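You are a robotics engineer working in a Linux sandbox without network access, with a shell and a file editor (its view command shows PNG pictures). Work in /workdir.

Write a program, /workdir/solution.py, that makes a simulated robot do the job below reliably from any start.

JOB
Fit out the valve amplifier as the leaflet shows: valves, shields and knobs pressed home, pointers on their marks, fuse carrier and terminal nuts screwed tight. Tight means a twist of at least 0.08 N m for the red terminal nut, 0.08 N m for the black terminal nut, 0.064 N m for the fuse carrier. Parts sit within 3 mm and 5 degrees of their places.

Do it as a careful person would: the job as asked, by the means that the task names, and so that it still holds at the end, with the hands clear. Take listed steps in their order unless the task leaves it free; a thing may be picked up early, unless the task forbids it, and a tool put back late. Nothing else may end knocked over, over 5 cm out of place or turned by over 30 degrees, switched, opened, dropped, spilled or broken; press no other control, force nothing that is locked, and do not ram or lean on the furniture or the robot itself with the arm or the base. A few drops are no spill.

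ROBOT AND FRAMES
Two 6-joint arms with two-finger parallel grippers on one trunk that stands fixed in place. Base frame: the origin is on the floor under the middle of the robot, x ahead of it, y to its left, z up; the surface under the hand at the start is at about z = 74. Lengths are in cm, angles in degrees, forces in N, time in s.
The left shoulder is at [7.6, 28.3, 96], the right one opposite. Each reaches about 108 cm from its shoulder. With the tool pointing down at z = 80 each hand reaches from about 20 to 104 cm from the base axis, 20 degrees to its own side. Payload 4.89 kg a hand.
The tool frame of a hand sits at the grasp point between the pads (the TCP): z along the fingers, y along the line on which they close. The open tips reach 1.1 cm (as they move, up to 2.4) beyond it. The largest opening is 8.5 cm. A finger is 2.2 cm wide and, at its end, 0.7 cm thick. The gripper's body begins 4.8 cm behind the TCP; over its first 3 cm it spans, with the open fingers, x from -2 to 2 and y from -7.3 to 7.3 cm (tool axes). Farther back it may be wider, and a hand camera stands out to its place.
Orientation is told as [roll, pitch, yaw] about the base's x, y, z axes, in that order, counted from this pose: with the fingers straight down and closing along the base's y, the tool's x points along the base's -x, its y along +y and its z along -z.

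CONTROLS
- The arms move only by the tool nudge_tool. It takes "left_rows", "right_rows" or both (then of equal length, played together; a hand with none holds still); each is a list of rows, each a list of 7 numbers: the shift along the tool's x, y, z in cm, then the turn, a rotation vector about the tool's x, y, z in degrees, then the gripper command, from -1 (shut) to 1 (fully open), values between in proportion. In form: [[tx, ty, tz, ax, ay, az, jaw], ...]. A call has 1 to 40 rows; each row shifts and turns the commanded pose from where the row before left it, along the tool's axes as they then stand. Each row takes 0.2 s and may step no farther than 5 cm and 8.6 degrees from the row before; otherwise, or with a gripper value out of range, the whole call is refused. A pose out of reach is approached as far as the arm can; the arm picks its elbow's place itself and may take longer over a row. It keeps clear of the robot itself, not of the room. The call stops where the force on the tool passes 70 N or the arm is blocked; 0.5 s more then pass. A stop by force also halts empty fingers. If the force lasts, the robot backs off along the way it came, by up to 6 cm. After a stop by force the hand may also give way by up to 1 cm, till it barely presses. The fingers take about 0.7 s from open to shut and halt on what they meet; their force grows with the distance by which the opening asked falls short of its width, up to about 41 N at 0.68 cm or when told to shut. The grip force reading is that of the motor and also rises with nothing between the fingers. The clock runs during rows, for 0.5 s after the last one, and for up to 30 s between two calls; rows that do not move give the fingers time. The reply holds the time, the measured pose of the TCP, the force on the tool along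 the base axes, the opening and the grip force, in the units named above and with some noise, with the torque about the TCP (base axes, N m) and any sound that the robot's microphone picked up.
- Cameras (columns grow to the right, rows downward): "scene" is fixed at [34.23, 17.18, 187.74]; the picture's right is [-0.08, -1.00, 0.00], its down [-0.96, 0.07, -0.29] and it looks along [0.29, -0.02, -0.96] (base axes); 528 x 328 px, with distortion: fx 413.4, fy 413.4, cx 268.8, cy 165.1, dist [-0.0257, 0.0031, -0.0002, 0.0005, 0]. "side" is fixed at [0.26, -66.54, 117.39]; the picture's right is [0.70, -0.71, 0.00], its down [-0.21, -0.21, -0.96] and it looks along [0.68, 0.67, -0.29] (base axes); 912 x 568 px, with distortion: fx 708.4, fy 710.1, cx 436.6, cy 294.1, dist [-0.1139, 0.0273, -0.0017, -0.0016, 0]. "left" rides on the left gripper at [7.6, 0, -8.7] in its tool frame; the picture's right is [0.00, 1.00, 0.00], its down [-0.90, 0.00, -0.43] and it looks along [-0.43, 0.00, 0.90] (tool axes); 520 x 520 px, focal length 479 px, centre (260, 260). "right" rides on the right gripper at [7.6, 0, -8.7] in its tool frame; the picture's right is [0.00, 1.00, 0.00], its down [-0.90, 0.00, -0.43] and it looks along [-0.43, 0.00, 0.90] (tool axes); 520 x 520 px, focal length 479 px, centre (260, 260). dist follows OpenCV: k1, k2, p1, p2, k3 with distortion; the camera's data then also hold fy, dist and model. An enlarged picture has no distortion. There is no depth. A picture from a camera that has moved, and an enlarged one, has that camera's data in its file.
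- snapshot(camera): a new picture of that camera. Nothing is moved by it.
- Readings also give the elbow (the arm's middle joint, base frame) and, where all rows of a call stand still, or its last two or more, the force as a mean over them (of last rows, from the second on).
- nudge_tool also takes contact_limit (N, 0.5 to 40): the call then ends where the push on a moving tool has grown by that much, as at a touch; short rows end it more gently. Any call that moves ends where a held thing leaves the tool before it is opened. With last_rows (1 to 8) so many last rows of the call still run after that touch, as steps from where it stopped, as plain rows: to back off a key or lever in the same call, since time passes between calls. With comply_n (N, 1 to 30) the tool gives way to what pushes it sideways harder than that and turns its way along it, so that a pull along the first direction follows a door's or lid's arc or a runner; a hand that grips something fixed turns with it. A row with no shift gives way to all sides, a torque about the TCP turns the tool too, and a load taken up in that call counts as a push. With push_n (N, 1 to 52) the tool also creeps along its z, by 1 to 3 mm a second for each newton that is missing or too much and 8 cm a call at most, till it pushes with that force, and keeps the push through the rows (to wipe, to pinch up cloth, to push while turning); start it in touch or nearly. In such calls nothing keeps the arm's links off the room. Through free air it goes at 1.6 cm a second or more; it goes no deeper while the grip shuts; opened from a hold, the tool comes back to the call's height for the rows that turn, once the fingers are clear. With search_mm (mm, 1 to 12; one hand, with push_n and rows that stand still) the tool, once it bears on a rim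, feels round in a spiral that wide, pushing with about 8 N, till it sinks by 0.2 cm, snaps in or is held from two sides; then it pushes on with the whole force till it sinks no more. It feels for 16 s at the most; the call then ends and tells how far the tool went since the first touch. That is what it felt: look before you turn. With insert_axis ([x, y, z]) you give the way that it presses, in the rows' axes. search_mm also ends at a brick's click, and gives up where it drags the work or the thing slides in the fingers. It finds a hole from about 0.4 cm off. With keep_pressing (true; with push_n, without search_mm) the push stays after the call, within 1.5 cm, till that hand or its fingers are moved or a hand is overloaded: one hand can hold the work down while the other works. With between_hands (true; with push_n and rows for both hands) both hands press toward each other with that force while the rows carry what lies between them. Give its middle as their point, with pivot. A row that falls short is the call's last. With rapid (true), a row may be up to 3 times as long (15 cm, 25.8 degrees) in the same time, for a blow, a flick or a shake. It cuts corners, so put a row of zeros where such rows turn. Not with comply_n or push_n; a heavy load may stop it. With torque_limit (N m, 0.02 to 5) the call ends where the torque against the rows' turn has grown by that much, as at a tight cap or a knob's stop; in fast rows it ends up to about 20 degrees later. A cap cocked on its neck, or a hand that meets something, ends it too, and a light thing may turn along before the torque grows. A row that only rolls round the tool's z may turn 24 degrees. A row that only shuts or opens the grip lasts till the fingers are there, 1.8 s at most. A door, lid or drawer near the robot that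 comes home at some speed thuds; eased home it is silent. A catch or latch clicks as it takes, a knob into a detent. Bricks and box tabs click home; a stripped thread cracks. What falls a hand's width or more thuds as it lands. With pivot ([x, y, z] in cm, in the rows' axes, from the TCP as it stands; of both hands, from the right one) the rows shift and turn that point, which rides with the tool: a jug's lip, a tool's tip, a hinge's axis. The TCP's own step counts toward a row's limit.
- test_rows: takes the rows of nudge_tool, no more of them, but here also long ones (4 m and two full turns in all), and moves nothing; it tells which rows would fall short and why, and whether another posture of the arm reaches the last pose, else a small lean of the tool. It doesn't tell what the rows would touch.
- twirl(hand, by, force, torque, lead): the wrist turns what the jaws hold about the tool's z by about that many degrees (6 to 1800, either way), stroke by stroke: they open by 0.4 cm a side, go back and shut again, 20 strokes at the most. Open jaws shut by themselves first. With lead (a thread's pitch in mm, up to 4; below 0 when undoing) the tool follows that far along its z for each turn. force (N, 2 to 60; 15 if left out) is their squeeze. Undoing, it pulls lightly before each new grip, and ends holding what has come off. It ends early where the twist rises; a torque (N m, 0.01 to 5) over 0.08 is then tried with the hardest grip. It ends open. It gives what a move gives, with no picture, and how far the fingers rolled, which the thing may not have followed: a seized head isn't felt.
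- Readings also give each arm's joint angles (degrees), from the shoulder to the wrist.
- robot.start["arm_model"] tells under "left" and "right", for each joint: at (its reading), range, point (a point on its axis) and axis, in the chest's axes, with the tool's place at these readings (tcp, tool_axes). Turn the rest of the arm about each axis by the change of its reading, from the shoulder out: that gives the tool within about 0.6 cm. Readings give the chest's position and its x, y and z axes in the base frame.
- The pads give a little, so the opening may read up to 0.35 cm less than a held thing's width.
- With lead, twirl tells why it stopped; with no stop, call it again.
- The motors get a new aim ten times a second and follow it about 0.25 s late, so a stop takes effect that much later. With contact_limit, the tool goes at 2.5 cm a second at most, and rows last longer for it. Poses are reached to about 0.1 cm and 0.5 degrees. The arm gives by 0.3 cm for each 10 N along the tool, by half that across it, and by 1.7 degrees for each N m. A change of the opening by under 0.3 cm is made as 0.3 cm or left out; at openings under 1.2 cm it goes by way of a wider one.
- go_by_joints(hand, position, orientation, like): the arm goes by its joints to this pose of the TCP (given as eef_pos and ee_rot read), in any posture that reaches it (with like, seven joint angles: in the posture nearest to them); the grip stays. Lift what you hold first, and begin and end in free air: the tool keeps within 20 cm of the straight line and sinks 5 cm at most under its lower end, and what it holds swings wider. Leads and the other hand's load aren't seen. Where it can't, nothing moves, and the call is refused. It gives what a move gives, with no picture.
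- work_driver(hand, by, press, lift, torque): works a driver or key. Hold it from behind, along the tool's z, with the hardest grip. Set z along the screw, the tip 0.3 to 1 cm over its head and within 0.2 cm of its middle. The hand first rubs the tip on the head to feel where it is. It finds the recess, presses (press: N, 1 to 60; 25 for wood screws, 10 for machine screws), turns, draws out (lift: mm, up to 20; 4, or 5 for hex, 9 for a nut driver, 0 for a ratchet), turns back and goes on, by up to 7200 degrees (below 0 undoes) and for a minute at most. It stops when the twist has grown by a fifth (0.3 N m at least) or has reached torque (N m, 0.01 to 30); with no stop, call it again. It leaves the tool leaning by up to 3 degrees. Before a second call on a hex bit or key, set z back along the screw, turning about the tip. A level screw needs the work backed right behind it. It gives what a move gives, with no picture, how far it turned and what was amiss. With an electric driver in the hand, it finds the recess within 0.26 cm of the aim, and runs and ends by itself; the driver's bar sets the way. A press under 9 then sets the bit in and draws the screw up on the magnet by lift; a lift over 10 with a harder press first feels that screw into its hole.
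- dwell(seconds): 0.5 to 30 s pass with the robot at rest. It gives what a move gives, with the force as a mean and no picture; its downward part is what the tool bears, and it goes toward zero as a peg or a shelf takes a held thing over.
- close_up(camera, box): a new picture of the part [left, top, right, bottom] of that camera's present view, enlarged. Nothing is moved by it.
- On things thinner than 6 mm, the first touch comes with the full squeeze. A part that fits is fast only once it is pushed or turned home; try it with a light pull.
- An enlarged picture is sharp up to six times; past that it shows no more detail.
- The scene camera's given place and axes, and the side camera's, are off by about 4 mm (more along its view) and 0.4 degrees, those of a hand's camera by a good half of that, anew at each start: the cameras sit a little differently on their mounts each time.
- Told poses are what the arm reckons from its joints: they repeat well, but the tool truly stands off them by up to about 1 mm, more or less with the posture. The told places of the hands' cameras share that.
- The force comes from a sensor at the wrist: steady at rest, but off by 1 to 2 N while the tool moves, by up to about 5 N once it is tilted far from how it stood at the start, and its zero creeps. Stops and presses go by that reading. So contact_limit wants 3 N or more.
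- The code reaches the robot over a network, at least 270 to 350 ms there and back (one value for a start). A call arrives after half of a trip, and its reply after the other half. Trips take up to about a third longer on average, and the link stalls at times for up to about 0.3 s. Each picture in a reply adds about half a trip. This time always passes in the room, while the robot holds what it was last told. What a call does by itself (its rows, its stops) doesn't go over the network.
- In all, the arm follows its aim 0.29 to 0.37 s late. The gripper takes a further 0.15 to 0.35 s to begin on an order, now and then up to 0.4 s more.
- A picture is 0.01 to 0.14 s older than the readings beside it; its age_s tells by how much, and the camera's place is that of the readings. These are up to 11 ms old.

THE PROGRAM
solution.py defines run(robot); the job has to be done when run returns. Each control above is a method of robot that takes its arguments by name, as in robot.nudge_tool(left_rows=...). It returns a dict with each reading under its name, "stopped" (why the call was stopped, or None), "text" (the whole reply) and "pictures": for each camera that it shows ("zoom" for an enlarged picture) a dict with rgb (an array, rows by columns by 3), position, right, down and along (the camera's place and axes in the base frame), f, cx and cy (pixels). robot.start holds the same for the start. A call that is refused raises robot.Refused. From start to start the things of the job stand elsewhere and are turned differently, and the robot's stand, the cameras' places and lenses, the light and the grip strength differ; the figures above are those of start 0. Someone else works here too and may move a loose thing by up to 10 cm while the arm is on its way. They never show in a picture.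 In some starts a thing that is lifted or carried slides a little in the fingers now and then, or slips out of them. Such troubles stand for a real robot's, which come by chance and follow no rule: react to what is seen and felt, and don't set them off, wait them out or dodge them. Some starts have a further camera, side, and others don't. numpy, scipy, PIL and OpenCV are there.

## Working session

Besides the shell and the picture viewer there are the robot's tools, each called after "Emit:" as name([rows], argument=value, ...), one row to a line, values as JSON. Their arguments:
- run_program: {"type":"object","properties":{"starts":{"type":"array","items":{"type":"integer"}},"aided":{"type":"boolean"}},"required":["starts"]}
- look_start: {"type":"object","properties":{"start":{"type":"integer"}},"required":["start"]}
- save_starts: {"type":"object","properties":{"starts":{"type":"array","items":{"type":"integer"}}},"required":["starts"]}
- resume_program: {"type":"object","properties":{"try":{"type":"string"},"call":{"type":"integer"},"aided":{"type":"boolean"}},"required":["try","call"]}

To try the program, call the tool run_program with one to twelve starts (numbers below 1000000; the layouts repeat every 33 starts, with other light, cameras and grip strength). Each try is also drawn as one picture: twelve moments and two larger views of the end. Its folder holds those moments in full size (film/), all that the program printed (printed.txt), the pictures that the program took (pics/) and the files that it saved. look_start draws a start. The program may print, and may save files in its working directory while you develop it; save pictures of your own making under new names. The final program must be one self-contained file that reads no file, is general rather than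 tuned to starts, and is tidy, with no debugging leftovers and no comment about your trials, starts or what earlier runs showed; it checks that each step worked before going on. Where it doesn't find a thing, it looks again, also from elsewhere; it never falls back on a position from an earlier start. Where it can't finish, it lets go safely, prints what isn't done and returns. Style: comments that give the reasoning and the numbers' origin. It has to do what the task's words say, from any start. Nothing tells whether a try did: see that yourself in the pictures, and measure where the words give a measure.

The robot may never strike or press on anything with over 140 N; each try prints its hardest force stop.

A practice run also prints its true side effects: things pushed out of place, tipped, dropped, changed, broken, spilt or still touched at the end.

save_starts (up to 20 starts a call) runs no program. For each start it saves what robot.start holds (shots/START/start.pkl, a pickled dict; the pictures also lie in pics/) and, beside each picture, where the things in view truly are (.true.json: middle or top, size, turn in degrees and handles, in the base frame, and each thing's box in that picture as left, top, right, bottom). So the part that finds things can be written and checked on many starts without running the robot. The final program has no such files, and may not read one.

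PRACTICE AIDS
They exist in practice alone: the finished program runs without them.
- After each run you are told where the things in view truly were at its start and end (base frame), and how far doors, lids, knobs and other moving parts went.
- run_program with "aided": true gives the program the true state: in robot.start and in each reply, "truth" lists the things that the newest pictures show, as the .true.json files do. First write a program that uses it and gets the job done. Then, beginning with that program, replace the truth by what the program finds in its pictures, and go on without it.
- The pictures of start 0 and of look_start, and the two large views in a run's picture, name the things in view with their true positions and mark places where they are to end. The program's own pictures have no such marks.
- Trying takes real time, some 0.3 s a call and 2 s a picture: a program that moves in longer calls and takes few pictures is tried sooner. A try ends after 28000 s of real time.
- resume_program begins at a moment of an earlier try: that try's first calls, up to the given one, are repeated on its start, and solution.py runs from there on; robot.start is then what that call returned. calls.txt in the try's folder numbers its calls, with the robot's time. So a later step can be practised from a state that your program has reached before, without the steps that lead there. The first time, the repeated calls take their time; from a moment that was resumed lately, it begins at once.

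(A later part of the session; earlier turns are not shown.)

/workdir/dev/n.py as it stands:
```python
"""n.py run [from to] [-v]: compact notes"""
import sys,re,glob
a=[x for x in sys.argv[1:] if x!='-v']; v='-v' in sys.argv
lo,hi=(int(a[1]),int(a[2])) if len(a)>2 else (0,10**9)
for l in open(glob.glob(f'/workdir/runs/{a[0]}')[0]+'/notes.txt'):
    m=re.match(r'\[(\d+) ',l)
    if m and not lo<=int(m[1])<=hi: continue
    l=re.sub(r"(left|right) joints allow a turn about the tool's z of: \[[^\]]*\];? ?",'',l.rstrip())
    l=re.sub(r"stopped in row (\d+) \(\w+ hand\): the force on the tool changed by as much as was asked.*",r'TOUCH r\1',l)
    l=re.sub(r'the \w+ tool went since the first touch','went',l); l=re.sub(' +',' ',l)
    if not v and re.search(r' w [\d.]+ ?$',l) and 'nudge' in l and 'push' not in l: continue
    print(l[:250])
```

```bash
cd /workdir; cat dev/R.py dev/D.py dev/v.py dev/wo.py dev/log.py dev/opt.py dev/ed.py; ls runs | tail -30
```

```text
"""helpers to rebuild what the program knew in a logged run"""
from D import *
SH={s.name:s for s in (POWER_VALVE,RECTIFIER,SMALL_VALVE,SHIELD,KNOB,RED_NUT,BLACK_NUT,FUSE_CARRIER)}
class Run:
    def __init__(s,name):
        s.dir=glob.glob('/workdir/runs/'+name)[0]; s.log=pickle.load(open(s.dir+'/log.pkl','rb')); s.states=pickle.load(open(s.dir+'/states.pkl','rb'))
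        files=sorted((f for f in glob.glob(s.dir+'/pics/*.png') if '/000_' not in f),key=lambda f:int(os.path.basename(f).split('_')[0]))
        s.pics={}; k=0
        for i,(c,a,r,*_) in enumerate(s.log):
            for n,p in r['pictures'].items(): s.pics[i+1]=(files[k],a.get('camera',n),p); k+=1
        s.notes=open(s.dir+'/notes.txt').read().splitlines()
    def state(s,call): return max((d for d in s.states if d['call']<=call),key=lambda d:d['call'],default=s.states[0])
    def bench(s,call):
        d=s.state(call); b=Bench(Pose(*d['frame'])); seats={a.name:a for a in SEATS}
        if 'dragged' in d: b.dragged=Pose(*d['dragged'])
        b.leaflet=d['leaflet'] and Pose(*d['leaflet']); b.cloths=[Heap(b.frame,c,f) for c,f in d['cloths']]
        b.parts=[Part(SH[n],Pose(*p),seats.get(a),fast) for n,p,a,fast in d['parts']]
        return b
    def reading(s,call):
        for i in range(call-1,-1,-1):
            if 'left_eef_pos' in s.log[i][2]: return s.log[i][2]
    def view(s,call):
        f,h,p=s.pics[call]; p=dict(p); p['rgb']=cv2.imread(f)[...,::-1]; rd=s.reading(call)
        v=View(p,h,Pose(*s.states[0]['arms'][h][0])); v.rgb=p['rgb']; v.call=call
        v.reading=Pose(np.array(rd[h+'_eef_pos']),tool_axes(*rd[h+'_ee_rot'])); v.opening=min(rd[h+'_grip_width'],8.5)
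        v.blockers=finger_solids(v.tool,v.opening); return v
    def calls(s,word):
        import re
        return [(int(re.match(r'\[(\d+)',l)[1]),l) for l in s.notes if word in l and l.startswith('[')]
from S import *
import pickle, time, os
from truth import things, chassis
from mont import mont
def survey(run):
    """views of a logged run, with the told tool pose and opening"""
    log=pickle.load(open(run+'/log.pkl','rb')); files=sorted(f for f in glob.glob(run+'/pics/*.png') if '/000_' not in f)
    out=[]; rd=None; k=0; note=None
    for c,a,r,*_ in log:
        if c=='note': note=a; continue
        if 'left_eef_pos' in r and c not in('snapshot','close_up'): rd=r
        for name,p in r['pictures'].items():
            p=dict(p); p['rgb']=cv2.imread(files[k])[...,::-1]; h=a['camera']
            if h in HANDS:
                tool=Pose(np.array(rd[h+'_eef_pos']),tool_axes(*rd[h+'_ee_rot'])); o=min(rd[h+'_grip_width'],8.5)
                v=View(p,h); v.blockers=finger_solids(v.tool,o); v.opening=o; v.reply=r; v.before=rd
            else: v=View(p,h)
            v.note=note; v.rgb=p['rgb']; v.file=files[k]; out.append(v); k+=1
    return out
def startno(run): return int(run.split('start')[-1])
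def start_scene(s):
    st=pickle.load(open(f'/workdir/shots/{s%33}/start.pkl','rb')); return View(st['pictures']['scene'],'scene')
def draw(view,items,scale=2,gamma=1.3,crop=None):
    im=cv2.resize((255*(view.rgb[...,::-1]/255.)**(1/gamma)).astype(np.uint8),None,fx=scale,fy=scale,interpolation=cv2.INTER_CUBIC)
    for pts,col in items:
        for u,v in (view.project(pts.reshape(-1,3))[0]+0.5)*scale-0.5:
            if abs(u)<1e4 and abs(v)<1e4: cv2.circle(im,(int(u*16),int(v*16)),12,col,-1,cv2.LINE_AA,4)
    if crop is not None:
        c,w=crop; (u,v),d=view.project(c); h=w/2*view.f/d*scale
        M=np.array([[200/h,0,200-(u+.5)*scale*200/h],[0,200/h,200-(v+.5)*scale*200/h]]); im=cv2.warpAffine(im,M,(400,400),flags=cv2.INTER_AREA)
    return im
"""v.py run call[,call..] [x,y,z width]: the snapshots at these calls (optionally cropped round a point) -> view/a.png"""
from D import *
run=glob.glob('/workdir/runs/'+sys.argv[1])[0]; calls=list(map(int,sys.argv[2].split(',')))
log=pickle.load(open(run+'/log.pkl','rb')); files=sorted((f for f in glob.glob(run+'/pics/*.png') if '/000_' not in f),key=lambda f:int(os.path.basename(f).split('_')[0]))
idx={}; k=0
for i,(c,a,r,*_) in enumerate(log):
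    for name,p in r['pictures'].items(): idx[i+1]=(files[k],name,p); k+=1
ims=[]
for c in calls:
    c=max(i for i in idx if i<=c); f,h,p=idx[c]; p=dict(p); p['rgb']=cv2.imread(f)[...,::-1]; v=View(p,h); v.rgb=p['rgb']
    if len(sys.argv)>3:
        pt=place(v.tool,np.array([[0,0,2.5]]))[0] if sys.argv[3]=='tip' else np.array(list(map(float,sys.argv[3].split(','))))
        im=draw(v,[],crop=(pt,float(sys.argv[4])))
    else: im=draw(v,[],scale=0.8)
    cv2.putText(im,f'{c} {h}',(4,14),0,0.5,(0,255,255),1); ims.append(im)
n=min(3,len(ims)) if len(ims)!=4 else 2
while len(ims)%n: ims.append(0*ims[0])
cv2.imwrite('/workdir/view/'+os.environ.get('O','a')+'.png',np.vstack([np.hstack(ims[i:i+n]) for i in range(0,len(ims),n)]))
from cached import *
from R import Run
import R
def show(s,b,M):
    P=M['Planner'](b)
    for p in b.loose():
        if clearance(b.cloths,*p.spheres())<0.2 and p.shape.large or (p.shape.name=='fuse carrier' and s==16):
            t=time.time(); a=P.aside(p); t1=time.time()
            if a and a.cost<3: continue
            w=P.way_out(p); l=P.aside(p,limit=np.inf)
            print(s,p.shape.name,b.local(p.middle),p.axis,'aside',a and round(a.cost,1),'last',l and round(l.cost,1),'out',w and (w.hand,round(w.cost,1),w.goal.p-p.pose.p,w.pick.tool.p-p.middle),'%.0fs %.0fs'%(t1-t,time.time()-t1),flush=True)
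show('70',Run('017_start70').bench(530),R.__dict__)
for s in map(int,sys.argv[1:]): show(s,cached(s),globals())
# ---- development only: log every call ----
import pickle as _pickle, time as _time, traceback as _tb
np.set_printoptions(precision=2, suppress=True, linewidth=200)
_LOG = []
_NOTES = open("notes.txt", "w")
_LINK = []
_SHAPES = {s.name: s for s in (POWER_VALVE, RECTIFIER, SMALL_VALVE, SHIELD, KNOB, RED_NUT, BLACK_NUT, FUSE_CARRIER)}
def _note(*a):
    t = _LINK[0].reading.get("t", 0) if _LINK else 0
    print(f"[{len(_LOG)} t{t:.0f}]", *a, file=_NOTES, flush=True)
_call = Link.call
def _logged(self, control, **arguments):
    _LINK[:] = [self]
    t0 = _time.time()
    reply = _call(self, control, **arguments)
    slim = {k: v for k, v in reply.items() if k != "pictures"}
    slim["pictures"] = {c: {k: v for k, v in p.items() if k != "rgb"} for c, p in reply.get("pictures", {}).items()}
    _LOG.append((control, arguments, slim, _time.time() - t0, _time.process_time()))
    h = arguments.get("hand") or next((h for h in HANDS if h + "_rows" in arguments), None)
    known = ("t:", "left_", "right_", "chest")
    extra = [r for r in reply["text"].splitlines() if not r.startswith(known) and "joints allow" not in r]
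    if h and (extra or len(arguments) > 1):
        _note("    .", control[:5], h[0], {k: v for k, v in arguments.items() if k in ("push_n", "by")} or "", np.array(reply[h + "_eef_pos"]),
              "F", np.array(reply[h + "_ft_force"]), "w", reply[h + "_grip_width"], "; ".join(extra)[:260])
    return reply
Link.call = _logged
def _save():
    _pickle.dump(_LOG, open("log.pkl", "wb"))
def _wrap(owner, name, say):
    old = owner[name] if isinstance(owner, dict) else getattr(owner, name)
    def new(*a, **k):
        r = old(*a, **k)
        s = say(r, *a, **k)
        if s: _note(s)
        return r
    if isinstance(owner, dict): owner[name] = new
    else: setattr(owner, name, new)
def _p(part): return f"{part.shape.name} {part.middle} ax{part.axis}"
def _slant(p):
    h = compose(inverse(p.put.tool), p.goal).R[:, 2]
    return "ends" if abs(h[1]) > .7 else round(float(np.degrees(np.arctan2(-h[0], -h[2]))))
def _plan(p): return p and f"{p.hand} slant {_slant(p)} lean {angle(p.pick.tool.R[:, 2], -UP):.0f} cost {p.cost:.1f} w {p.width}/{p.opening:.2f}"
def _inhand(r, held, views):
    r, e = r; d = compose(r.pose, inverse(held.pose))
    each = [round(support(part_edges(Part(r.shape, compose(views[0].tool, r.pose)), [v], 0.12)), 2) for v in views]
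    return f"  in_hand({len(views)}) foot {r.pose.p} d {r.pose.p - held.pose.p} turn {Rotation.from_matrix(d.R).as_rotvec(degrees=True).round(1)} edges {each}"
_G = globals()
_wrap(_G, "calibrate", lambda r, b, v: f"calibrate {r[1]:.2f} {b.frame.p} yaw {bearing(b.frame.R[:, 0]):.2f}")
_wrap(_G, "find_leaflet", lambda r, b, v: f"leaflet {r[1]:.2f} {b.local(r[0].p)}")
_wrap(_G, "find_parts", lambda r, b, v, w, *a: f"find_parts {len(r)} of {len(w)} " + ("; ".join(map(_p, r)) if len(w) < 5 else ""))
_wrap(_G, "measured", lambda r, b, p, v: f"  measured({len(v)}) {r[1]:.2f} {_p(r[0])} moved {length(r[0].middle - p.middle):.2f} mark {top_mark(r[0], v):.2f}")
_wrap(_G, "in_hand", _inhand)
_wrap(_G, "find_board", lambda r, v: f"board {r[1]:.2f}")
_wrap(_G, "seen_on_seat", lambda r, b, st, seat, v: f"  on_seat({len(v)}) {r[0].pose.p - b.home(st, seat).p} tilt {np.degrees(r[0].axis[:2]).round(1)} yaw {bearing(r[0].pose.R[:, 0]):.1f} edges {r[1]:.2f} bare {bareness(b, r[0], seat, v):.2f}")
_wrap(Scout, "side_views", lambda r, s, a, seat: "  side " + (f"{angle(r[0].camera.p - a.load().middle, compose(a.pose, CAMERA).p - a.load().middle):.0f} apart" if r else "NONE"))
_wrap(Bench, "drag_chassis", lambda r, b, by: f"DRAG {by.p} {bearing(by.R[:, 0]):.1f}")
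_wrap(Scout, "confirm", lambda r, s, p, v: "  confirm " + ("unseen" if r is p else f"{r.middle - p.middle} {angle(r.axis, p.axis):.1f} merit {merit(s.bench, r, [v], support(part_edges(r, [v], 0.12))):.2f}"))
_wrap(Planner, "next_move", lambda r, *a: f"  plan {_plan(r[0])} straight {r[1]}")
_wrap(Planner, "way_out", lambda r, s, p: "  way_out " + (f"{r.hand} {r.cost:.1f} by {r.goal.p - p.pose.p}" if r else "None"))
_wrap(Planner, "in_the_way", lambda r, s, p: "  in_the_way " + (_p(r) if r else "None"))
_wrap(Fitter, "straighten", lambda r, s, p: "STRAIGHTENED")
_wrap(Fitter, "turn_to_mark", lambda r, s, p: "TURNED")
_wrap(Arm, "take", lambda r, a, p: f"  take w {a.opening:.2f} off {p.middle[1]:.2f} {p.axis[1]:.2f}")
_init = Trouble.__init__
def _trouble(self, *a):
    _init(self, *a); _note("TROUBLE", *a)
Trouble.__init__ = _trouble
def _state(job):
    b = job.bench; P = lambda a: (a.p, a.R)
    return dict(frame=P(b.frame), dragged=P(b.dragged), leaflet=b.leaflet and P(b.leaflet), cloths=[(h.corner, h.field < 0) for h in b.cloths],
                parts=[(p.shape.name, P(p.pose), p.seat and p.seat.name, p.fast) for p in b.parts], casts=job.scout.casts,
                arms={h: (P(a.mount), a.asked_opening) for h, a in job.arms.items()}, left=len(job.to_do), call=len(_LOG),
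                random=RANDOM.bit_generator.state)
def _restore(job, d):
    b = job.bench; seats = {s.name: s for s in SEATS}
    b.frame, b.leaflet = Pose(*d["frame"]), d["leaflet"] and Pose(*d["leaflet"])
    b.dragged = Pose(*d.get('dragged', IDENTITY))
    b.cloths = [Heap(b.frame, c, f) for c, f in d["cloths"]]
    b.parts = [Part(_SHAPES[n], Pose(*p), seats.get(s), fast) for n, p, s, fast in d["parts"]]
    job.scout.casts = d["casts"]; job.to_do = job.to_do[len(job.to_do) - d["left"]:]
    for h, (m, o) in d["arms"].items(): job.arms[h].mount, job.arms[h].asked_opening = Pose(*m), o
    RANDOM.bit_generator.state = d["random"]
_STATES = []
_fit = Job.fit
def _fit_logged(self, step, seat):
    _STATES.append(_state(self)); _pickle.dump(_STATES, open("states.pkl", "wb")); _save()
    _note(f"== {len(_STATES) - 1} {step.shape.name} -> {seat.name}")
    if len(_STATES) > _G.get("_LIMIT", 99): raise Trouble("dev limit")
    try:
        return _fit(self, step, seat)
    except Trouble:
        if not _G.get("_SKIP"): raise
        _note("SKIPPED")
Job.fit = _fit_logged
if "_RESUME" in _G:
    import base64 as _b64, zlib as _z
    _d = _pickle.loads(_z.decompress(_b64.b64decode(_RESUME)))
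    def _work(self):
        _restore(self, _d)
        while self.to_do:
            self.fit(*self.to_do[0]); self.to_do.pop(0)
    Job.work = _work
_run = run
def run(robot):
    t0 = _time.time()
    try:
        _run(robot)
    except Exception:
        _note(_tb.format_exc()); print("CRASH", _tb.format_exc()[-300:])
    _note(f"end real {_time.time() - t0:.0f} cpu {_time.process_time():.0f}")
    _save()
_SKIP = True; ATTEMPTS = 10
def sub(f,a,b,cnt=1):
    s=open(f).read(); assert a in s,(f,a); open(f,'w').write(s.replace(a,b,cnt))
def between(f,a,b,new):
    s=open(f).read(); i=s.index(a); j=s.index(b,i) if b else len(s); open(f,'w').write(s[:i]+new+s[j:])
014_start9
015_start34
015_start36
015_start37
015_start38
015_start39
015_start42
015_start43
015_start48
015_start49
015_start51
015_start52
015_start64
016_start18
017_start67
017_start70
017_start81
017_start84
018_start100
018_start103
018_start106
018_start110
018_start112
018_start115
018_start117
018_start118
018_start124
018_start126
018_start129
018_start130
```

```bash
cd /workdir; cp -r src dev/src_v4; grep -E "TROUBLE|DRAG|SKIPPED|STRAIGHT|TURNED|way_out|in_the_way|straight False|find_parts" runs/018_*/notes.txt | sed 's#runs/018_start##; s#/notes.txt##' | cut -c1-220
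```

```text
100:[38 t76] find_parts 15 of 15 
100:[103 t615]   plan None straight False
100:[103 t615]   way_out None
100:[103 t615]   in_the_way power valve [84.02 33.5  76.4 ] ax[ 0.14  0.99 -0.01]
100:[122 t671]   plan left slant -90 lean 24 cost 1.7 w 0.53/0.73 straight False
100:[348 t1367]   plan left slant -90 lean 15 cost 1.3 w 3.26/4.36 straight False
100:[459 t1678]   plan right slant -90 lean 1 cost 0.5 w 3.26/4.36 straight False
103:[38 t76] find_parts 15 of 15 
103:[115 t648]   plan left slant 90 lean 6 cost 0.8 w 0.53/1.03 straight False
103:[413 t1527]   plan None straight False
103:[413 t1527]   way_out right 2.8 by [-6.   -0.02  0.  ]
103:[425 t1571] find_parts 1 of 1 power valve [ 58.92 -47.25  75.52] ax[ 1.   -0.01 -0.03]
103:[434 t1592] TROUBLE there is no free way for the right arm
106:[38 t72] find_parts 14 of 15 
106:[190 t893] TURNED
106:[265 t1097]   plan right slant 105 lean 15 cost 0.6 w 2.77/3.87 straight False
106:[357 t1325] find_parts 4 of 4 power valve [ 79.45 -35.99  76.31] ax[-1.    0.06 -0.02]; power valve [94.51 20.42 76.22] ax[-0.4  -0.92 -0.05]; power valve [97.51 17.63 75.41] ax[-0.21 -0.98 -0.01]; power valve [ 97.9
106:[362 t1348]   plan left slant -105 lean 20 cost 2.0 w 3.26/4.36 straight False
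106:[376 t1394]   plan left slant -105 lean 21 cost 2.2 w 3.26/3.86 straight False
106:[432 t1537]   plan right slant -90 lean 1 cost 0.8 w 3.26/4.36 straight False
106:[473 t1649] TROUBLE the power valve has slipped out of the fingers
106:[479 t1659] find_parts 1 of 1 power valve [ 98.63 -39.98  75.59] ax[-0.11 -0.99 -0.02]
110:[38 t70] find_parts 15 of 15 
110:[278 t1144]   plan left slant -90 lean 15 cost 1.5 w 3.0/4.10 straight False
110:[284 t1160] TROUBLE the fingers shut to 3.3 cm on the rectifier valve
110:[288 t1165]   plan left slant -75 lean 18 cost 1.6 w 3.0/4.10 straight False
110:[294 t1181] TROUBLE the fingers shut to 3.3 cm on the rectifier valve
110:[349 t1322]   plan left slant -120 lean 28 cost 1.0 w 2.9/4.00 straight False
110:[389 t1427]   plan right slant 90 lean 2 cost 0.8 w 2.9/4.00 straight False
110:[425 t1521]   plan None straight False
110:[425 t1521]   way_out right 2.4 by [ 5.93 -0.93  0.  ]
110:[429 t1542] TROUBLE the hand met something on its way to the power valve
110:[433 t1549]   plan None straight False
110:[433 t1549]   way_out right 2.1 by [ 5.94 -0.81  0.  ]
110:[437 t1569] TROUBLE the hand met something on its way to the power valve
110:[441 t1576]   plan None straight False
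110:[441 t1576]   way_out right 1.5 by [ 5.94 -0.81  0.  ]
110:[445 t1595] TROUBLE the hand met something on its way to the power valve
110:[449 t1603]   plan None straight False
110:[449 t1603]   way_out right 1.9 by [ 5.94 -0.81  0.  ]
110:[453 t1622] TROUBLE the hand met something on its way to the power valve
110:[457 t1630]   plan None straight False
110:[457 t1630]   way_out right 1.1 by [ 5.9  -1.11  0.  ]
110:[461 t1647] TROUBLE the hand met something on its way to the power valve
110:[465 t1655]   plan right slant 75 lean 33 cost 3.9 w 3.26/3.46 straight False
112:[38 t72] find_parts 15 of 15 
112:[74 t356] TROUBLE the fingers shut to 0.0 cm on the black terminal nut
112:[79 t369] find_parts 1 of 1 black terminal nut [58.48  6.86 74.76] ax[ 0. -0.  1.]
112:[299 t1160]   plan left slant -75 lean 12 cost 0.9 w 3.26/3.86 straight False
112:[340 t1284]   plan left slant 75 lean 17 cost 1.1 w 2.9/3.50 straight False
115:[38 t71] find_parts 15 of 15 
115:[71 t351] TROUBLE the black terminal nut has slipped out of the fingers
115:[77 t362] find_parts 1 of 1 black terminal nut [66.69  2.83 75.48] ax[ 0.05 -0.02 -1.  ]
115:[82 t377]   plan None straight False
115:[82 t377]   way_out None
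115:[82 t377]   in_the_way None
115:[82 t377] TROUBLE no hand can get at the black terminal nut
115:[86 t389]   plan None straight False
115:[86 t389]   way_out None
115:[86 t389]   in_the_way None
115:[153 t750]   plan left slant -75 lean 19 cost 2.9 w 1.77/1.97 straight False
115:[160 t768] TROUBLE the fingers shut to 0.0 cm on the fuse carrier
115:[164 t774]   plan None straight False
115:[164 t774]   way_out None
115:[164 t774]   in_the_way None
115:[164 t774] TROUBLE no hand can get at the fuse carrier
115:[168 t785]   plan None straight False
115:[168 t785]   way_out None
115:[168 t785]   in_the_way None
115:[168 t785] TROUBLE no hand can get at the fuse carrier
115:[172 t797]   plan None straight False
115:[172 t797]   way_out None
115:[172 t797]   in_the_way None
115:[172 t797] TROUBLE no hand can get at the fuse carrier
115:[176 t808]   plan None straight False
115:[176 t808]   way_out None
115:[176 t808]   in_the_way None
115:[176 t808] TROUBLE no hand can get at the fuse carrier
115:[180 t820]   plan None straight False
115:[180 t820]   way_out None
115:[180 t820]   in_the_way None
115:[180 t820] TROUBLE no hand can get at the fuse carrier
115:[184 t831]   plan None straight False
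115:[184 t831]   way_out None
115:[184 t831]   in_the_way None
115:[184 t831] TROUBLE no hand can get at the fuse carrier
115:[188 t842]   plan None straight False
115:[188 t842]   way_out None
115:[188 t842]   in_the_way None
115:[188 t842] TROUBLE no hand can get at the fuse carrier
115:[192 t854]   plan None straight False
115:[192 t854]   way_out None
115:[192 t854]   in_the_way None
115:[192 t854] TROUBLE no hand can get at the fuse carrier
115:[196 t865]   plan None straight False
115:[196 t865]   way_out None
115:[196 t865]   in_the_way None
115:[196 t865] TROUBLE no hand can get at the fuse carrier
115:[196 t865] TROUBLE no hand can get at the fuse carrier
115:[196 t865] SKIPPED
115:[336 t1219]   plan right slant 90 lean 15 cost 1.7 w 2.77/3.87 straight False
115:[418 t1439]   plan left slant -90 lean 15 cost 1.2 w 3.26/4.36 straight False
117:[38 t76] find_parts 15 of 15 
117:[85 t568]   plan left slant 90 lean 7 cost 1.6 w 1.77/2.87 straight False
117:[295 t1216]   plan left slant -90 lean 6 cost 0.9 w 3.26/4.36 straight False
117:[335 t1342]   plan left slant 75 lean 10 cost 0.5 w 2.9/4.00 straight False
118:[38 t73] find_parts 15 of 15 
118:[121 t702] TROUBLE the fingers shut to 0.0 cm on the pointer knob
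118:[125 t707] find_parts 1 of 1 pointer knob [ 70.78 -43.46  75.8 ] ax[-0.09 -0.08  0.99]
118:[252 t1021] TROUBLE the valve shield has slipped out of the fingers
118:[258 t1033] find_parts 1 of 1 valve shield [48.3  -1.94 75.32] ax[-0.99  0.15  0.02]
118:[416 t1472]   plan right slant 90 lean 3 cost 0.3 w 2.9/4.00 straight False
124:[38 t70] find_parts 15 of 15 
124:[97 t577]   plan left slant -105 lean 15 cost 2.3 w 1.77/2.37 straight False
126:[38 t74] find_parts 15 of 15 
126:[131 t727] find_parts 1 of 1 pointer knob [ 53.95 -26.48  74.72] ax[-0.01  0.01  1.  ]
126:[142 t757] TROUBLE the pointer knob has slipped out of the fingers
126:[149 t775] find_parts 1 of 1 pointer knob [ 63.71 -25.27  75.99] ax[-0.91  0.41 -0.03]
126:[153 t783]   plan right slant -60 lean 25 cost 1.6 w 2.47/3.57 straight False
126:[288 t1156]   plan right slant -105 lean 15 cost 0.5 w 2.77/3.87 straight False
126:[392 t1451]   plan right slant 75 lean 17 cost 2.1 w 2.9/3.50 straight False
126:[397 t1464] TROUBLE the power valve has slipped out of the fingers
126:[403 t1476] find_parts 1 of 1 power valve [102.4  -32.32  75.64] ax[-0.17  0.98 -0.03]
126:[407 t1489]   plan right slant -90 lean 15 cost 1.2 w 3.26/4.36 straight False
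126:[413 t1504] TROUBLE the power valve has slipped out of the fingers
126:[419 t1515] find_parts 1 of 1 power valve [104.93 -37.95  75.6 ] ax[-0.13  0.99 -0.03]
126:[423 t1524]   plan right slant 90 lean 15 cost 1.6 w 2.9/4.00 straight False
126:[428 t1541] TROUBLE the power valve has slipped out of the fingers
126:[434 t1552] find_parts 1 of 1 power valve [105.64 -35.72  75.65] ax[-0.09  1.   -0.02]
126:[438 t1566]   plan right slant 105 lean 32 cost 2.9 w 2.9/3.50 straight False
126:[474 t1666] find_parts 1 of 1 power valve [ 97.61 -47.18  75.99] ax[-0.93  0.36  0.1 ]
129:[38 t70] find_parts 15 of 15 
129:[70 t333] TROUBLE the black terminal nut has slipped out of the fingers
129:[78 t352] find_parts 1 of 1 black terminal nut [38.39  6.24 74.85] ax[ 0.06 -1.    0.03]
129:[263 t1049] find_parts 1 of 1 valve shield [34.9  13.87 75.34] ax[-0.5  -0.87  0.  ]
129:[378 t1340] TROUBLE the fingers shut to 3.2 cm on the power valve
129:[382 t1348]   plan left slant 90 lean 2 cost 0.3 w 2.9/4.00 straight False
129:[396 t1386] find_parts 1 of 1 power valve [40.72  0.52 75.56] ax[ 0.92  0.39 -0.03]
129:[423 t1456]   plan right slant 90 lean 15 cost 2.7 w 2.9/3.50 straight False
129:[458 t1550]   plan right slant -90 lean 1 cost 0.5 w 3.26/4.36 straight False
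130:[38 t72] find_parts 15 of 15 
130:[315 t1250]   plan left slant -90 lean 15 cost 1.1 w 2.9/4.00 straight False
130:[394 t1469]   plan right slant 90 lean 1 cost 0.5 w 3.26/4.36 straight False
```

```bash
cd /workdir; grep -n -i -E "stopped|70 N|force" runs/018_start112/notes.txt | grep -v -i "contact\|torque" | cut -c1-330 | head -20; cat runs/018_start112/printed.txt | tail -20; python dev/n.py 018_start112 55 90 -v | cut -c1-260
```

```text
13:[56 t146]     . nudge r  [ 89.88 -13.98  84.46] F [0.5 0.4 0.1] w 1.88 stopped in row 15 (right hand): the force on the tool changed by as much as was asked; the commanded pose now lies on the row's line, as far along as the tool got
34:[93 t406]     . nudge r  [ 89.82 -20.08  84.42] F [-0.5 -0.4  0.9] w 1.92 stopped in row 15 (right hand): the force on the tool changed by as much as was asked; the commanded pose now lies on the row's line, as far along as the tool got
48:[116 t632]     . nudge l  [77.23  8.99 83.8 ] F [-1.  -3.  -2.9] w 1.73 stopped in row 20 (left hand): the force on the tool changed by as much as was asked; the commanded pose now lies on the row's line, as far along as the tool got
62:[144 t763]     . nudge r  [ 76.4  -20.2   84.26] F [-0.4 -0.4  0.7] w 2.44 stopped in row 15 (right hand): the force on the tool changed by as much as was asked; the commanded pose now lies on the row's line, as far along as the tool got
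73:[166 t815]     . nudge r  [ 76.53 -14.87  84.32] F [-0.2 -0.2  1.3] w 2.48 stopped in row 14 (right hand): the force on the tool changed by as much as was asked; the commanded pose now lies on the row's line, as far along as the tool got
84:[188 t872]     . nudge l  [76.36 -9.41 83.36] F [-1.6  0.4 -0.1] w 2.44 stopped in row 19 (left hand): the force on the tool changed by as much as was asked; the commanded pose now lies on the row's line, as far along as the tool got
95:[210 t922]     . nudge l  [76.31  1.83 84.67] F [-2.   0.2 -0.3] w 2.08 stopped in row 11 (left hand): the force on the tool changed by as much as was asked; the commanded pose now lies on the row's line, as far along as the tool got
106:[233 t982]     . nudge r  [76.36 -3.63 84.9 ] F [0.5 0.3 0.9] w 2.08 stopped in row 11 (right hand): the force on the tool changed by as much as was asked; the commanded pose now lies on the row's line, as far along as the tool got
117:[256 t1047]     . nudge l  [74.19  1.23 83.13] F [-0.7 -1.   5.1] w 2.71 stopped in row 29 (left hand): the force on the tool changed by as much as was asked; the commanded pose now lies on the row's line, as far along as the tool got
129:[281 t1114]     . nudge r  [74.31 -4.85 83.34] F [-2.   0.6  3.6] w 2.71 stopped in row 27 (right hand): the force on the tool changed by as much as was asked; the commanded pose now lies on the row's line, as far along as the tool got
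130:[282 t1119]     . nudge r {'push_n': 30} [74.31 -4.76 82.04] F [-2.8  1.   6. ] w 2.71 the right tool went since the first touch: [0.01, 0.09, -1.29]; stopped in row 8 (right hand): it sank and bears again, or is held from two sides; the commanded pose is now the measured one
142:[309 t1200]     . nudge l  [47.63 -2.01 77.2 ] F [-1.8 -0.2 -2.2] w 3.29 stopped in row 9 (left hand): the force on the tool changed by as much as was asked; the commanded pose now lies on the row's line, as far along as the tool got
150:[329 t1263]     . nudge l  [81.89  7.17 84.59] F [-1.1 -2.1  0.2] w 3.29 stopped in row 14 (left hand): the force on the tool changed by as much as was asked; the commanded pose now lies on the row's line, as far along as the tool got
160:[348 t1311]     . nudge l  [52.48  0.28 77.3 ] F [-1.7 -0.5 -2.1] w 2.88 stopped in row 9 (left hand): the force on the tool changed by as much as was asked; the commanded pose now lies on the row's line, as far along as the tool got
168:[367 t1363]     . nudge l  [82.21 -0.92 87.53] F [-2.6 -0.2 -1.9] w 2.88 stopped in row 12 (left hand): the force on the tool changed by as much as was asked; the commanded pose now lies on the row's line, as far along as the tool got
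179:[390 t1427]     . nudge r  [82.3  -8.34 87.32] F [-1.1  0.1  6.4] w 2.88 stopped in row 12 (right hand): the force on the tool changed by as much as was asked; the commanded pose now lies on the row's line, as far along as the tool got
190:[412 t1484]     . nudge r  [ 82.89 -13.87  84.1 ] F [ 0.  -0.4  3.6] w 3.29 stopped in row 12 (right hand): the force on the tool changed by as much as was asked; the commanded pose now lies on the row's line, as far along as the tool got
194:[423 t1509]     . nudge r {'push_n': 49} [ 82.38 -13.02  92.3 ] F [-0.4 -0.3  0.9] w 0.0 heard: snap; stops so far: 1, the hardest at 70 N; stopped in row 5 (right hand): the force on the tool passed its limit at 70 N (the readings are from after the stop); the commanded pose is now the measured one
195:[424 t1510]     . nudge r  [ 82.39 -13.01  93.78] F [ 0.1 -0.3  0.5] w 0.0 stops so far: 1, the hardest at 70 N
196:[425 t1512]     . nudge r  [ 82.36 -13.01  98.88] F [0.  0.1 0.7] w 0.0 stops so far: 1, the hardest at 70 N
The amplifier is fitted out.
[55 t143] side 43 apart
[55 t143] in_hand(2) foot [0.05 0.01 2.99] d [0.02 0.01 0.01] turn [-0.1 0.7 0. ] edges [0.77, 0.64]
[56 t146] . nudge r [ 89.88 -13.98 84.46] F [0.5 0.4 0.1] w 1.88 TOUCH r15
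[57 t208] . twirl r {'by': 1800} [ 89.9 -14. 84.21] F [0.1 0. 0.4] w 2.83 fingers rolled: 920.0; strokes: 6
[58 t271] . twirl r {'by': 1800} [ 89.92 -14. 84.08] F [-0.1 0.3 0.3] w 2.88 fingers rolled: 900.0; strokes: 6
[59 t306] . twirl r {'by': 1800} [ 89.93 -14.03 83.99] F [-0.1 -0.4 0.1] w 2.88 fingers rolled: 308.0; strokes: 4; stopped: the twist at the wrist rose to the torque asked for
[60 t318] . twirl r {'by': 1800} [ 89.92 -14.04 84. ] F [-0.4 -0.5 0.2] w 2.95 fingers rolled: 1.0; strokes: 2; stopped: the twist at the wrist rose to the torque asked for
[62 t320] on_seat(1) [ 0.01 -0. -0.04] tilt [ 0.4 -0.3] yaw 0.1 edges 0.81 bare 0.28
[62 t320] == 1 black terminal nut -> black post
[67 t334] measured(2) 0.65 black terminal nut [55.09 11.19 74.75] ax[ 0. -0. 1.] moved 0.02 mark 0.50
[67 t334] plan right slant 0 lean 0 cost 0.3 w 1.96/3.06 straight True
[70 t345] confirm [ 0.13 -0.02 -0. ] 0.0 merit 0.68
[71 t350] . nudge r [55.13 11.13 76.94] F [ 0.1 -0.7 0.4] w 2.95
[74 t356] TROUBLE the fingers shut to 0.0 cm on the black terminal nut
[79 t369] measured(2) 0.08 black terminal nut [55.27 10.21 74.84] ax[-0.97 0.2 -0.13] moved 0.97 mark 0.50
[79 t369] find_parts 1 of 1 black terminal nut [58.48 6.86 74.76] ax[ 0. -0. 1.]
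[83 t375] measured(2) 0.65 black terminal nut [58.47 6.86 74.76] ax[-0. -0. 1.] moved 0.01 mark 0.50
[83 t375] plan right slant 0 lean 0 cost 0.2 w 1.96/3.06 straight True
[86 t386] confirm [ 0.1 -0. -0. ] 0.0 merit 0.72
[87 t391] . nudge r [58.49 6.83 76.98] F [ 0.1 -0.2 0.4] w 3.08
[88 t392] take w 1.92 off 0.00 -0.00
```

```bash
cd /workdir; python dev/n.py 018_start112 400 432 -v | cut -c1-260; echo; python dev/n.py 018_start126 385 480 -v | cut -c1-230
```

```text
[400 t1446] measured(2) 0.60 power valve [ 83.04 -45.92 76.38] ax[-0.92 0.39 -0.03] moved 0.08 mark 0.50
[400 t1446] plan right slant 45 lean 49 cost 1.3 w 3.26/4.36 straight True
[402 t1451] confirm [ 0.01 -0.01 0. ] 0.2 merit 0.52
[403 t1456] . nudge r [ 84.49 -47.02 77.68] F [-1.9 0.8 1.5] w 4.39
[404 t1458] take w 3.31 off -0.06 -0.00
[411 t1480] side 105 apart
[411 t1480] in_hand(2) foot [1.15 0.01 3.02] d [-0.08 0.01 -0. ] turn [-0.2 -0.4 0.2] edges [0.71, 0.63]
[412 t1484] . nudge r [ 82.89 -13.87 84.1 ] F [ 0. -0.4 3.6] w 3.29 TOUCH r12
[413 t1486] . nudge r {'push_n': 30} [ 82.86 -13.92 83.64] F [-5.4 -0.3 28.8] w 3.29
[417 t1492] on_seat(1) [0.03 0. 0.68] tilt [ 0.3 -0.4] yaw 0.1 edges 0.62 bare 0.10
[422 t1507] . nudge r [ 82.3 -12.92 92.96] F [ 0. -0.3 1.4] w 0.0
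[423 t1509] . nudge r {'push_n': 49} [ 82.38 -13.02 92.3 ] F [-0.4 -0.3 0.9] w 0.0 heard: snap; stops so far: 1, the hardest at 70 N; stopped in row 5 (right hand): the force on the tool passed its limit at 70 N (the readings are from after the stop)
[424 t1510] . nudge r [ 82.39 -13.01 93.78] F [ 0.1 -0.3 0.5] w 0.0 stops so far: 1, the hardest at 70 N
[425 t1512] . nudge r [ 82.36 -13.01 98.88] F [0. 0.1 0.7] w 0.0 stops so far: 1, the hardest at 70 N
[426 t1512] on_seat(1) [-0.01 0.02 -0.01] tilt [-6.2 -1.8] yaw -0.1 edges 0.57 bare 0.38
[427 t1515] . nudge r [ 80.82 -15.4 95.51] F [ 0.1 -0.2 2. ] w 0.0 stops so far: 1, the hardest at 70 N
[428 t1515] on_seat(2) [ 0.02 -0.01 0.01] tilt [-0.2 0.5] yaw 0.1 edges 0.64 bare 0.25
[428 t1515] == 14 power valve -> power socket 4
[429 t1519] . nudge r [ 97.75 -51.58 84.52] F [-0.4 -0.2 1.5] w 8.52 stops so far: 1, the hardest at 70 N
[431 t1526] . nudge r [101.08 -43.38 83.19] F [-1.3 1.3 -1.4] w 8.52 stops so far: 1, the hardest at 70 N
[432 t1526] measured(2) 0.56 power valve [102.17 -50.25 75.58] ax[-0.87 -0.49 -0.04] moved 0.26 mark 0.50
[432 t1526] plan right slant 60 lean 32 cost 1.1 w 2.9/4.00 straight True

[386 t1433] on_seat(1) [ 0.04 -0.01 0.02] tilt [-0.2 0.1] yaw -0.1 edges 0.69 bare 0.10
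[386 t1433] == 13 power valve -> power socket 3
[392 t1451] measured(2) 0.59 power valve [ 93.65 -33.38 76.36] ax[ 0.17 0.98 -0.03] moved 0.16 mark 0.50
[392 t1451] plan right slant 75 lean 17 cost 2.1 w 2.9/3.50 straight False
[394 t1455] confirm [ 0.02 -0.01 0. ] 0.2 merit 0.56
[395 t1460] . nudge r [ 94.15 -31.14 78.29] F [-1. 0.9 0.3] w 3.44
[396 t1462] take w 2.75 off 0.03 -0.00
[397 t1464] . nudge r [ 94.13 -31.13 83.34] F [-0.4 0.9 0.3] w 0.0 stopped in row 6 (right hand): the held thing left the tool; the commanded pose is now the measured one
[397 t1464] TROUBLE the power valve has slipped out of the fingers
[403 t1476] find_parts 1 of 1 power valve [102.4 -32.32 75.64] ax[-0.17 0.98 -0.03]
[407 t1489] measured(2) 0.57 power valve [102.39 -32.41 75.59] ax[-0.15 0.99 -0.05] moved 0.10 mark 0.50
[407 t1489] plan right slant -90 lean 15 cost 1.2 w 3.26/4.36 straight False
[409 t1492] confirm [-0.01 -0.02 -0. ] 0.1 merit 0.57
[410 t1497] . nudge r [102.34 -34.83 77.42] F [ 0.1 -1.1 0. ] w 4.41
[411 t1499] take w 3.29 off 0.05 0.00
[413 t1504] . nudge r [102.22 -34.83 89.54] F [ 0.3 -0.9 -0.5] w 0.0 stopped in row 6 (right hand): the held thing left the tool; the commanded pose is now the measured one
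[413 t1504] TROUBLE the power valve has slipped out of the fingers
[419 t1515] find_parts 1 of 1 power valve [104.93 -37.95 75.6 ] ax[-0.13 0.99 -0.03]
[423 t1524] measured(2) 0.60 power valve [104.93 -37.95 75.56] ax[-0.13 0.99 -0.04] moved 0.04 mark 0.50
[423 t1524] plan right slant 90 lean 15 cost 1.6 w 2.9/4.00 straight False
[425 t1532] confirm [-0.01 0.02 0.01] 0.3 merit 0.59
[426 t1537] . nudge r [104.34 -36.87 77.52] F [ 0.3 -1.2 0.2] w 4.08
[427 t1539] take w 2.83 off 0.02 -0.00
[428 t1541] . nudge r [103.86 -36.84 82.53] F [ 0.8 -1.1 -0.4] w 0.0 stopped in row 6 (right hand): the held thing left the tool; the commanded pose is now the measured one
[428 t1541] TROUBLE the power valve has slipped out of the fingers
[434 t1552] find_parts 1 of 1 power valve [105.64 -35.72 75.65] ax[-0.09 1. -0.02]
[438 t1566] measured(2) 0.63 power valve [105.53 -35.84 75.61] ax[-0.1 0.99 -0.03] moved 0.16 mark 0.50
[438 t1566] plan right slant 105 lean 32 cost 2.9 w 2.9/3.50 straight False
[440 t1574] confirm [ 0.01 -0.01 0. ] 0.1 merit 0.58
[441 t1579] . nudge r [104.5 -36.6 77.63] F [ 0.4 -2.3 -0.2] w 3.55
[442 t1580] take w 2.75 off -0.05 -0.00
[445 t1594] . nudge r [48.65 -1.27 78.65] F [ 0.8 -0.5 -0.3] w 2.75
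[446 t1596] . nudge r [48.76 -1.22 77.99] F [ 1. -0.6 0.1] w 2.75 TOUCH r9
[452 t1607] measured(2) 0.58 power valve [49.27 -0.81 75.55] ax[ 0.93 0.37 -0.03] moved 0.22 mark 0.50
[452 t1607] plan right slant 60 lean 32 cost 1.1 w 2.9/4.00 straight True
[454 t1612] confirm [ 0.02 0.01 -0. ] 0.4 merit 0.60
[455 t1617] . nudge r [50.12 -0.51 77.04] F [-1. 1.1 0.4] w 4.01
[456 t1619] take w 2.83 off -0.01 -0.00
[463 t1643] side 97 apart
[463 t1643] in_hand(2) foot [ 4.16 -0.01 4.08] d [ 0.03 -0.01 -0. ] turn [-0. 0.3 0. ] edges [0.65, 0.62]
[464 t1646] . nudge r [ 82.6 -14.24 86.66] F [ 0.6 -2.5 2.1] w 2.79 TOUCH r13
[465 t1649] . nudge r {'push_n': 30} [ 82.63 -14.25 85.79] F [-6.2 -4.4 30.2] w 2.79 heard: snap
[469 t1654] on_seat(1) [ 0.02 -0.06 -0.03] tilt [ 0.5 -0.5] yaw -0.0 edges 0.71 bare 0.13
[469 t1654] == 14 power valve -> power socket 4
[474 t1666] measured(2) 0.06 power valve [ 98.49 -43.69 76.14] ax[-0.98 -0.21 -0. ] moved 0.17 mark 0.50
[474 t1666] find_parts 1 of 1 power valve [ 97.61 -47.18 75.99] ax[-0.93 0.36 0.1 ]
[478 t1676] measured(2) 0.56 power valve [ 97.58 -47.21 76.03] ax[-0.93 0.34 0.1 ] moved 0.05 mark 0.50
[478 t1676] plan right slant 45 lean 39 cost 1.1 w 2.9/4.00 straight True
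[480 t1679] confirm [0.01 0.01 0. ] 0.7 merit 0.58
```

View /workdir/view/b.png

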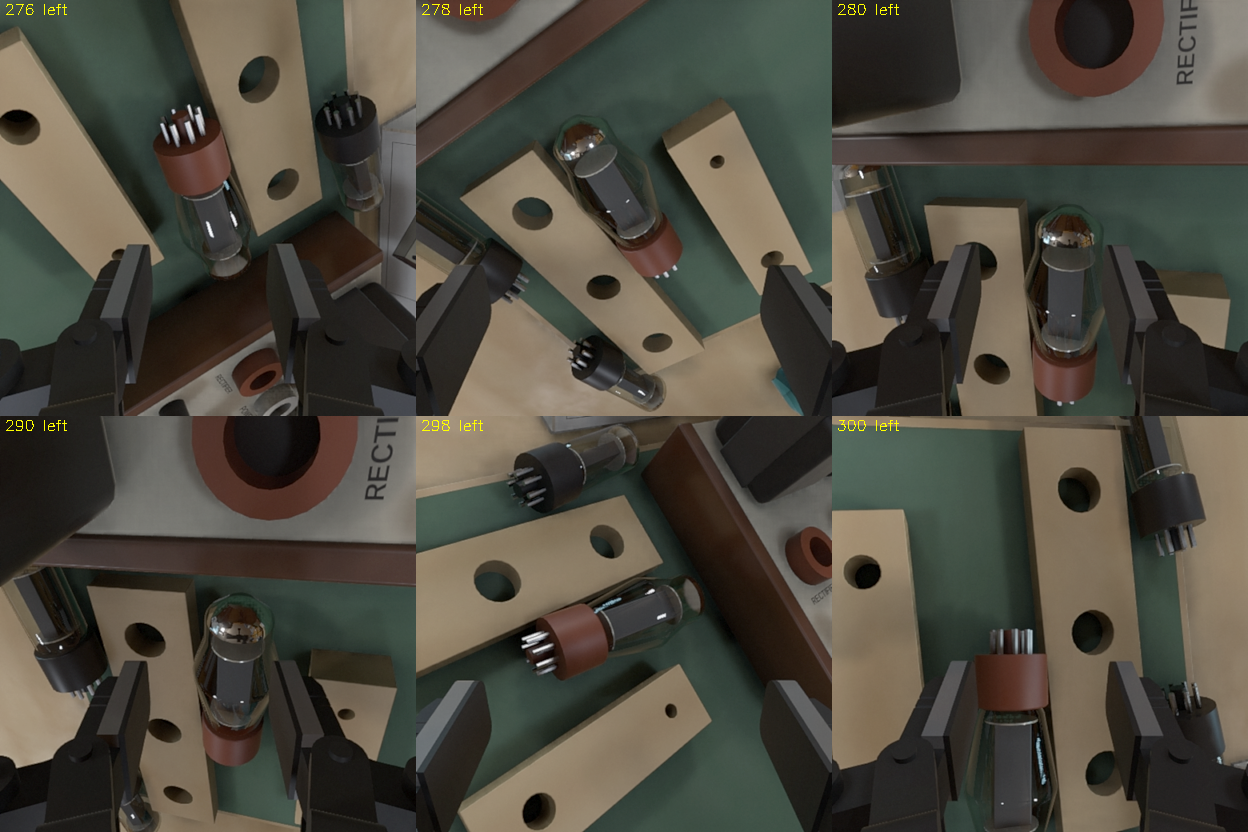

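```bash
cd /workdir; python dev/n.py 018_start115 143 170 -v | cut -c1-230; echo; python dev/n.py 018_start103 408 445 -v | cut -c1-230; cd dev; python v.py 018_start115 151,153,155,162,164,166 71.5,24.6,75.6 12
```

```text
[143 t625] . twirl r {'by': 1800} [ 84.72 -15.05 84.1 ] F [-0.2 -0.3 0.2] w 2.83 fingers rolled: 1070.0; strokes: 7
[144 t688] . twirl r {'by': 1800} [ 84.74 -15.06 83.86] F [ 0.1 -0.2 0.2] w 2.83 fingers rolled: 900.0; strokes: 6
[145 t721] . twirl r {'by': 1800} [ 84.78 -15.05 83.83] F [ 0.1 -0.7 0.3] w 2.83 fingers rolled: 181.0; strokes: 4; stopped: the twist at the wrist rose to the torque asked for
[146 t733] . twirl r {'by': 1800} [ 84.79 -15.04 83.83] F [-0.1 -0.2 0.1] w 2.83 fingers rolled: 1.0; strokes: 2; stopped: the twist at the wrist rose to the torque asked for
[148 t735] on_seat(1) [ 0. -0.02 -0.04] tilt [0.1 0.4] yaw 0.0 edges 0.82 bare 0.29
[148 t735] == 2 fuse carrier -> fuse holder
[153 t750] measured(2) 0.66 fuse carrier [71.16 24.62 75.64] ax[-0.57 -0.82 -0. ] moved 0.10 mark 0.50
[153 t750] plan left slant -75 lean 19 cost 2.9 w 1.77/1.97 straight False
[155 t756] confirm [ 0.02 -0.05 0. ] 0.4 merit 0.62
[156 t761] . nudge l [69.55 23.06 78.03] F [ 0.1 0.8 -0.3] w 1.99 TOUCH r16
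[160 t768] TROUBLE the fingers shut to 0.0 cm on the fuse carrier
[164 t774] measured(2) 0.65 fuse carrier [71.52 24.62 75.63] ax[-0.35 -0.94 -0. ] moved 0.34 mark 0.50
[164 t774] plan None straight False
[164 t774] way_out None
[164 t774] in_the_way None
[164 t774] TROUBLE no hand can get at the fuse carrier
[168 t785] measured(2) 0.63 fuse carrier [71.51 24.59 75.64] ax[-0.35 -0.94 -0.01] moved 0.03 mark 0.50
[168 t785] plan None straight False
[168 t785] way_out None
[168 t785] in_the_way None
[168 t785] TROUBLE no hand can get at the fuse carrier

[408 t1515] on_seat(1) [ 0.04 0.01 -0.05] tilt [ 2. -0.2] yaw -0.0 edges 0.70 bare 0.20
[408 t1515] == 14 power valve -> power socket 4
[413 t1527] measured(2) 0.59 power valve [ 64.88 -48.2 75.53] ax[ 1. 0. -0.03] moved 0.06 mark 0.50
[413 t1527] plan None straight False
[413 t1527] way_out right 2.8 by [-6. -0.02 0. ]
[416 t1548] confirm [ 0.03 0.01 -0. ] 0.6 merit 0.52
[417 t1553] . nudge r [ 71.39 -48.26 77.13] F [-0.3 1.4 0.8] w 1.94
[418 t1558] . nudge r [ 65. -48.23 77.04] F [0.1 1.3 0.2] w 1.94
[425 t1571] measured(2) 0.22 power valve [ 58.98 -47.87 75.66] ax[-1. 0.09 0.04] moved 0.30 mark 0.50
[425 t1571] find_parts 1 of 1 power valve [ 58.92 -47.25 75.52] ax[ 1. -0.01 -0.03]
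[429 t1580] measured(2) 0.59 power valve [ 58.93 -47.22 75.55] ax[ 1. 0. -0.03] moved 0.04 mark 0.50
[429 t1580] plan right slant 60 lean 35 cost 2.5 w 3.26/4.36 straight True
[431 t1583] confirm [ 0.02 0.03 -0.01] 0.1 merit 0.63
[432 t1588] . nudge r [ 57.53 -46.75 77.32] F [-1.3 0.7 -1.2] w 4.39
[433 t1590] take w 3.28 off -0.01 0.01
[434 t1592] TROUBLE there is no free way for the right arm
[436 t1602] . nudge r [43.97 0.2 77.93] F [-0.8 1.1 -1.5] w 3.28
[437 t1604] . nudge r [43.99 0.29 77.42] F [-1.2 0.8 -0.6] w 3.28 TOUCH r8
[444 t1622] measured(2) 0.54 power valve [45.35 0.95 75.52] ax[ 0.93 0.37 -0.04] moved 0.20 mark 0.50
[444 t1622] plan left slant 60 lean 33 cost 1.1 w 2.9/4.00 straight True
```

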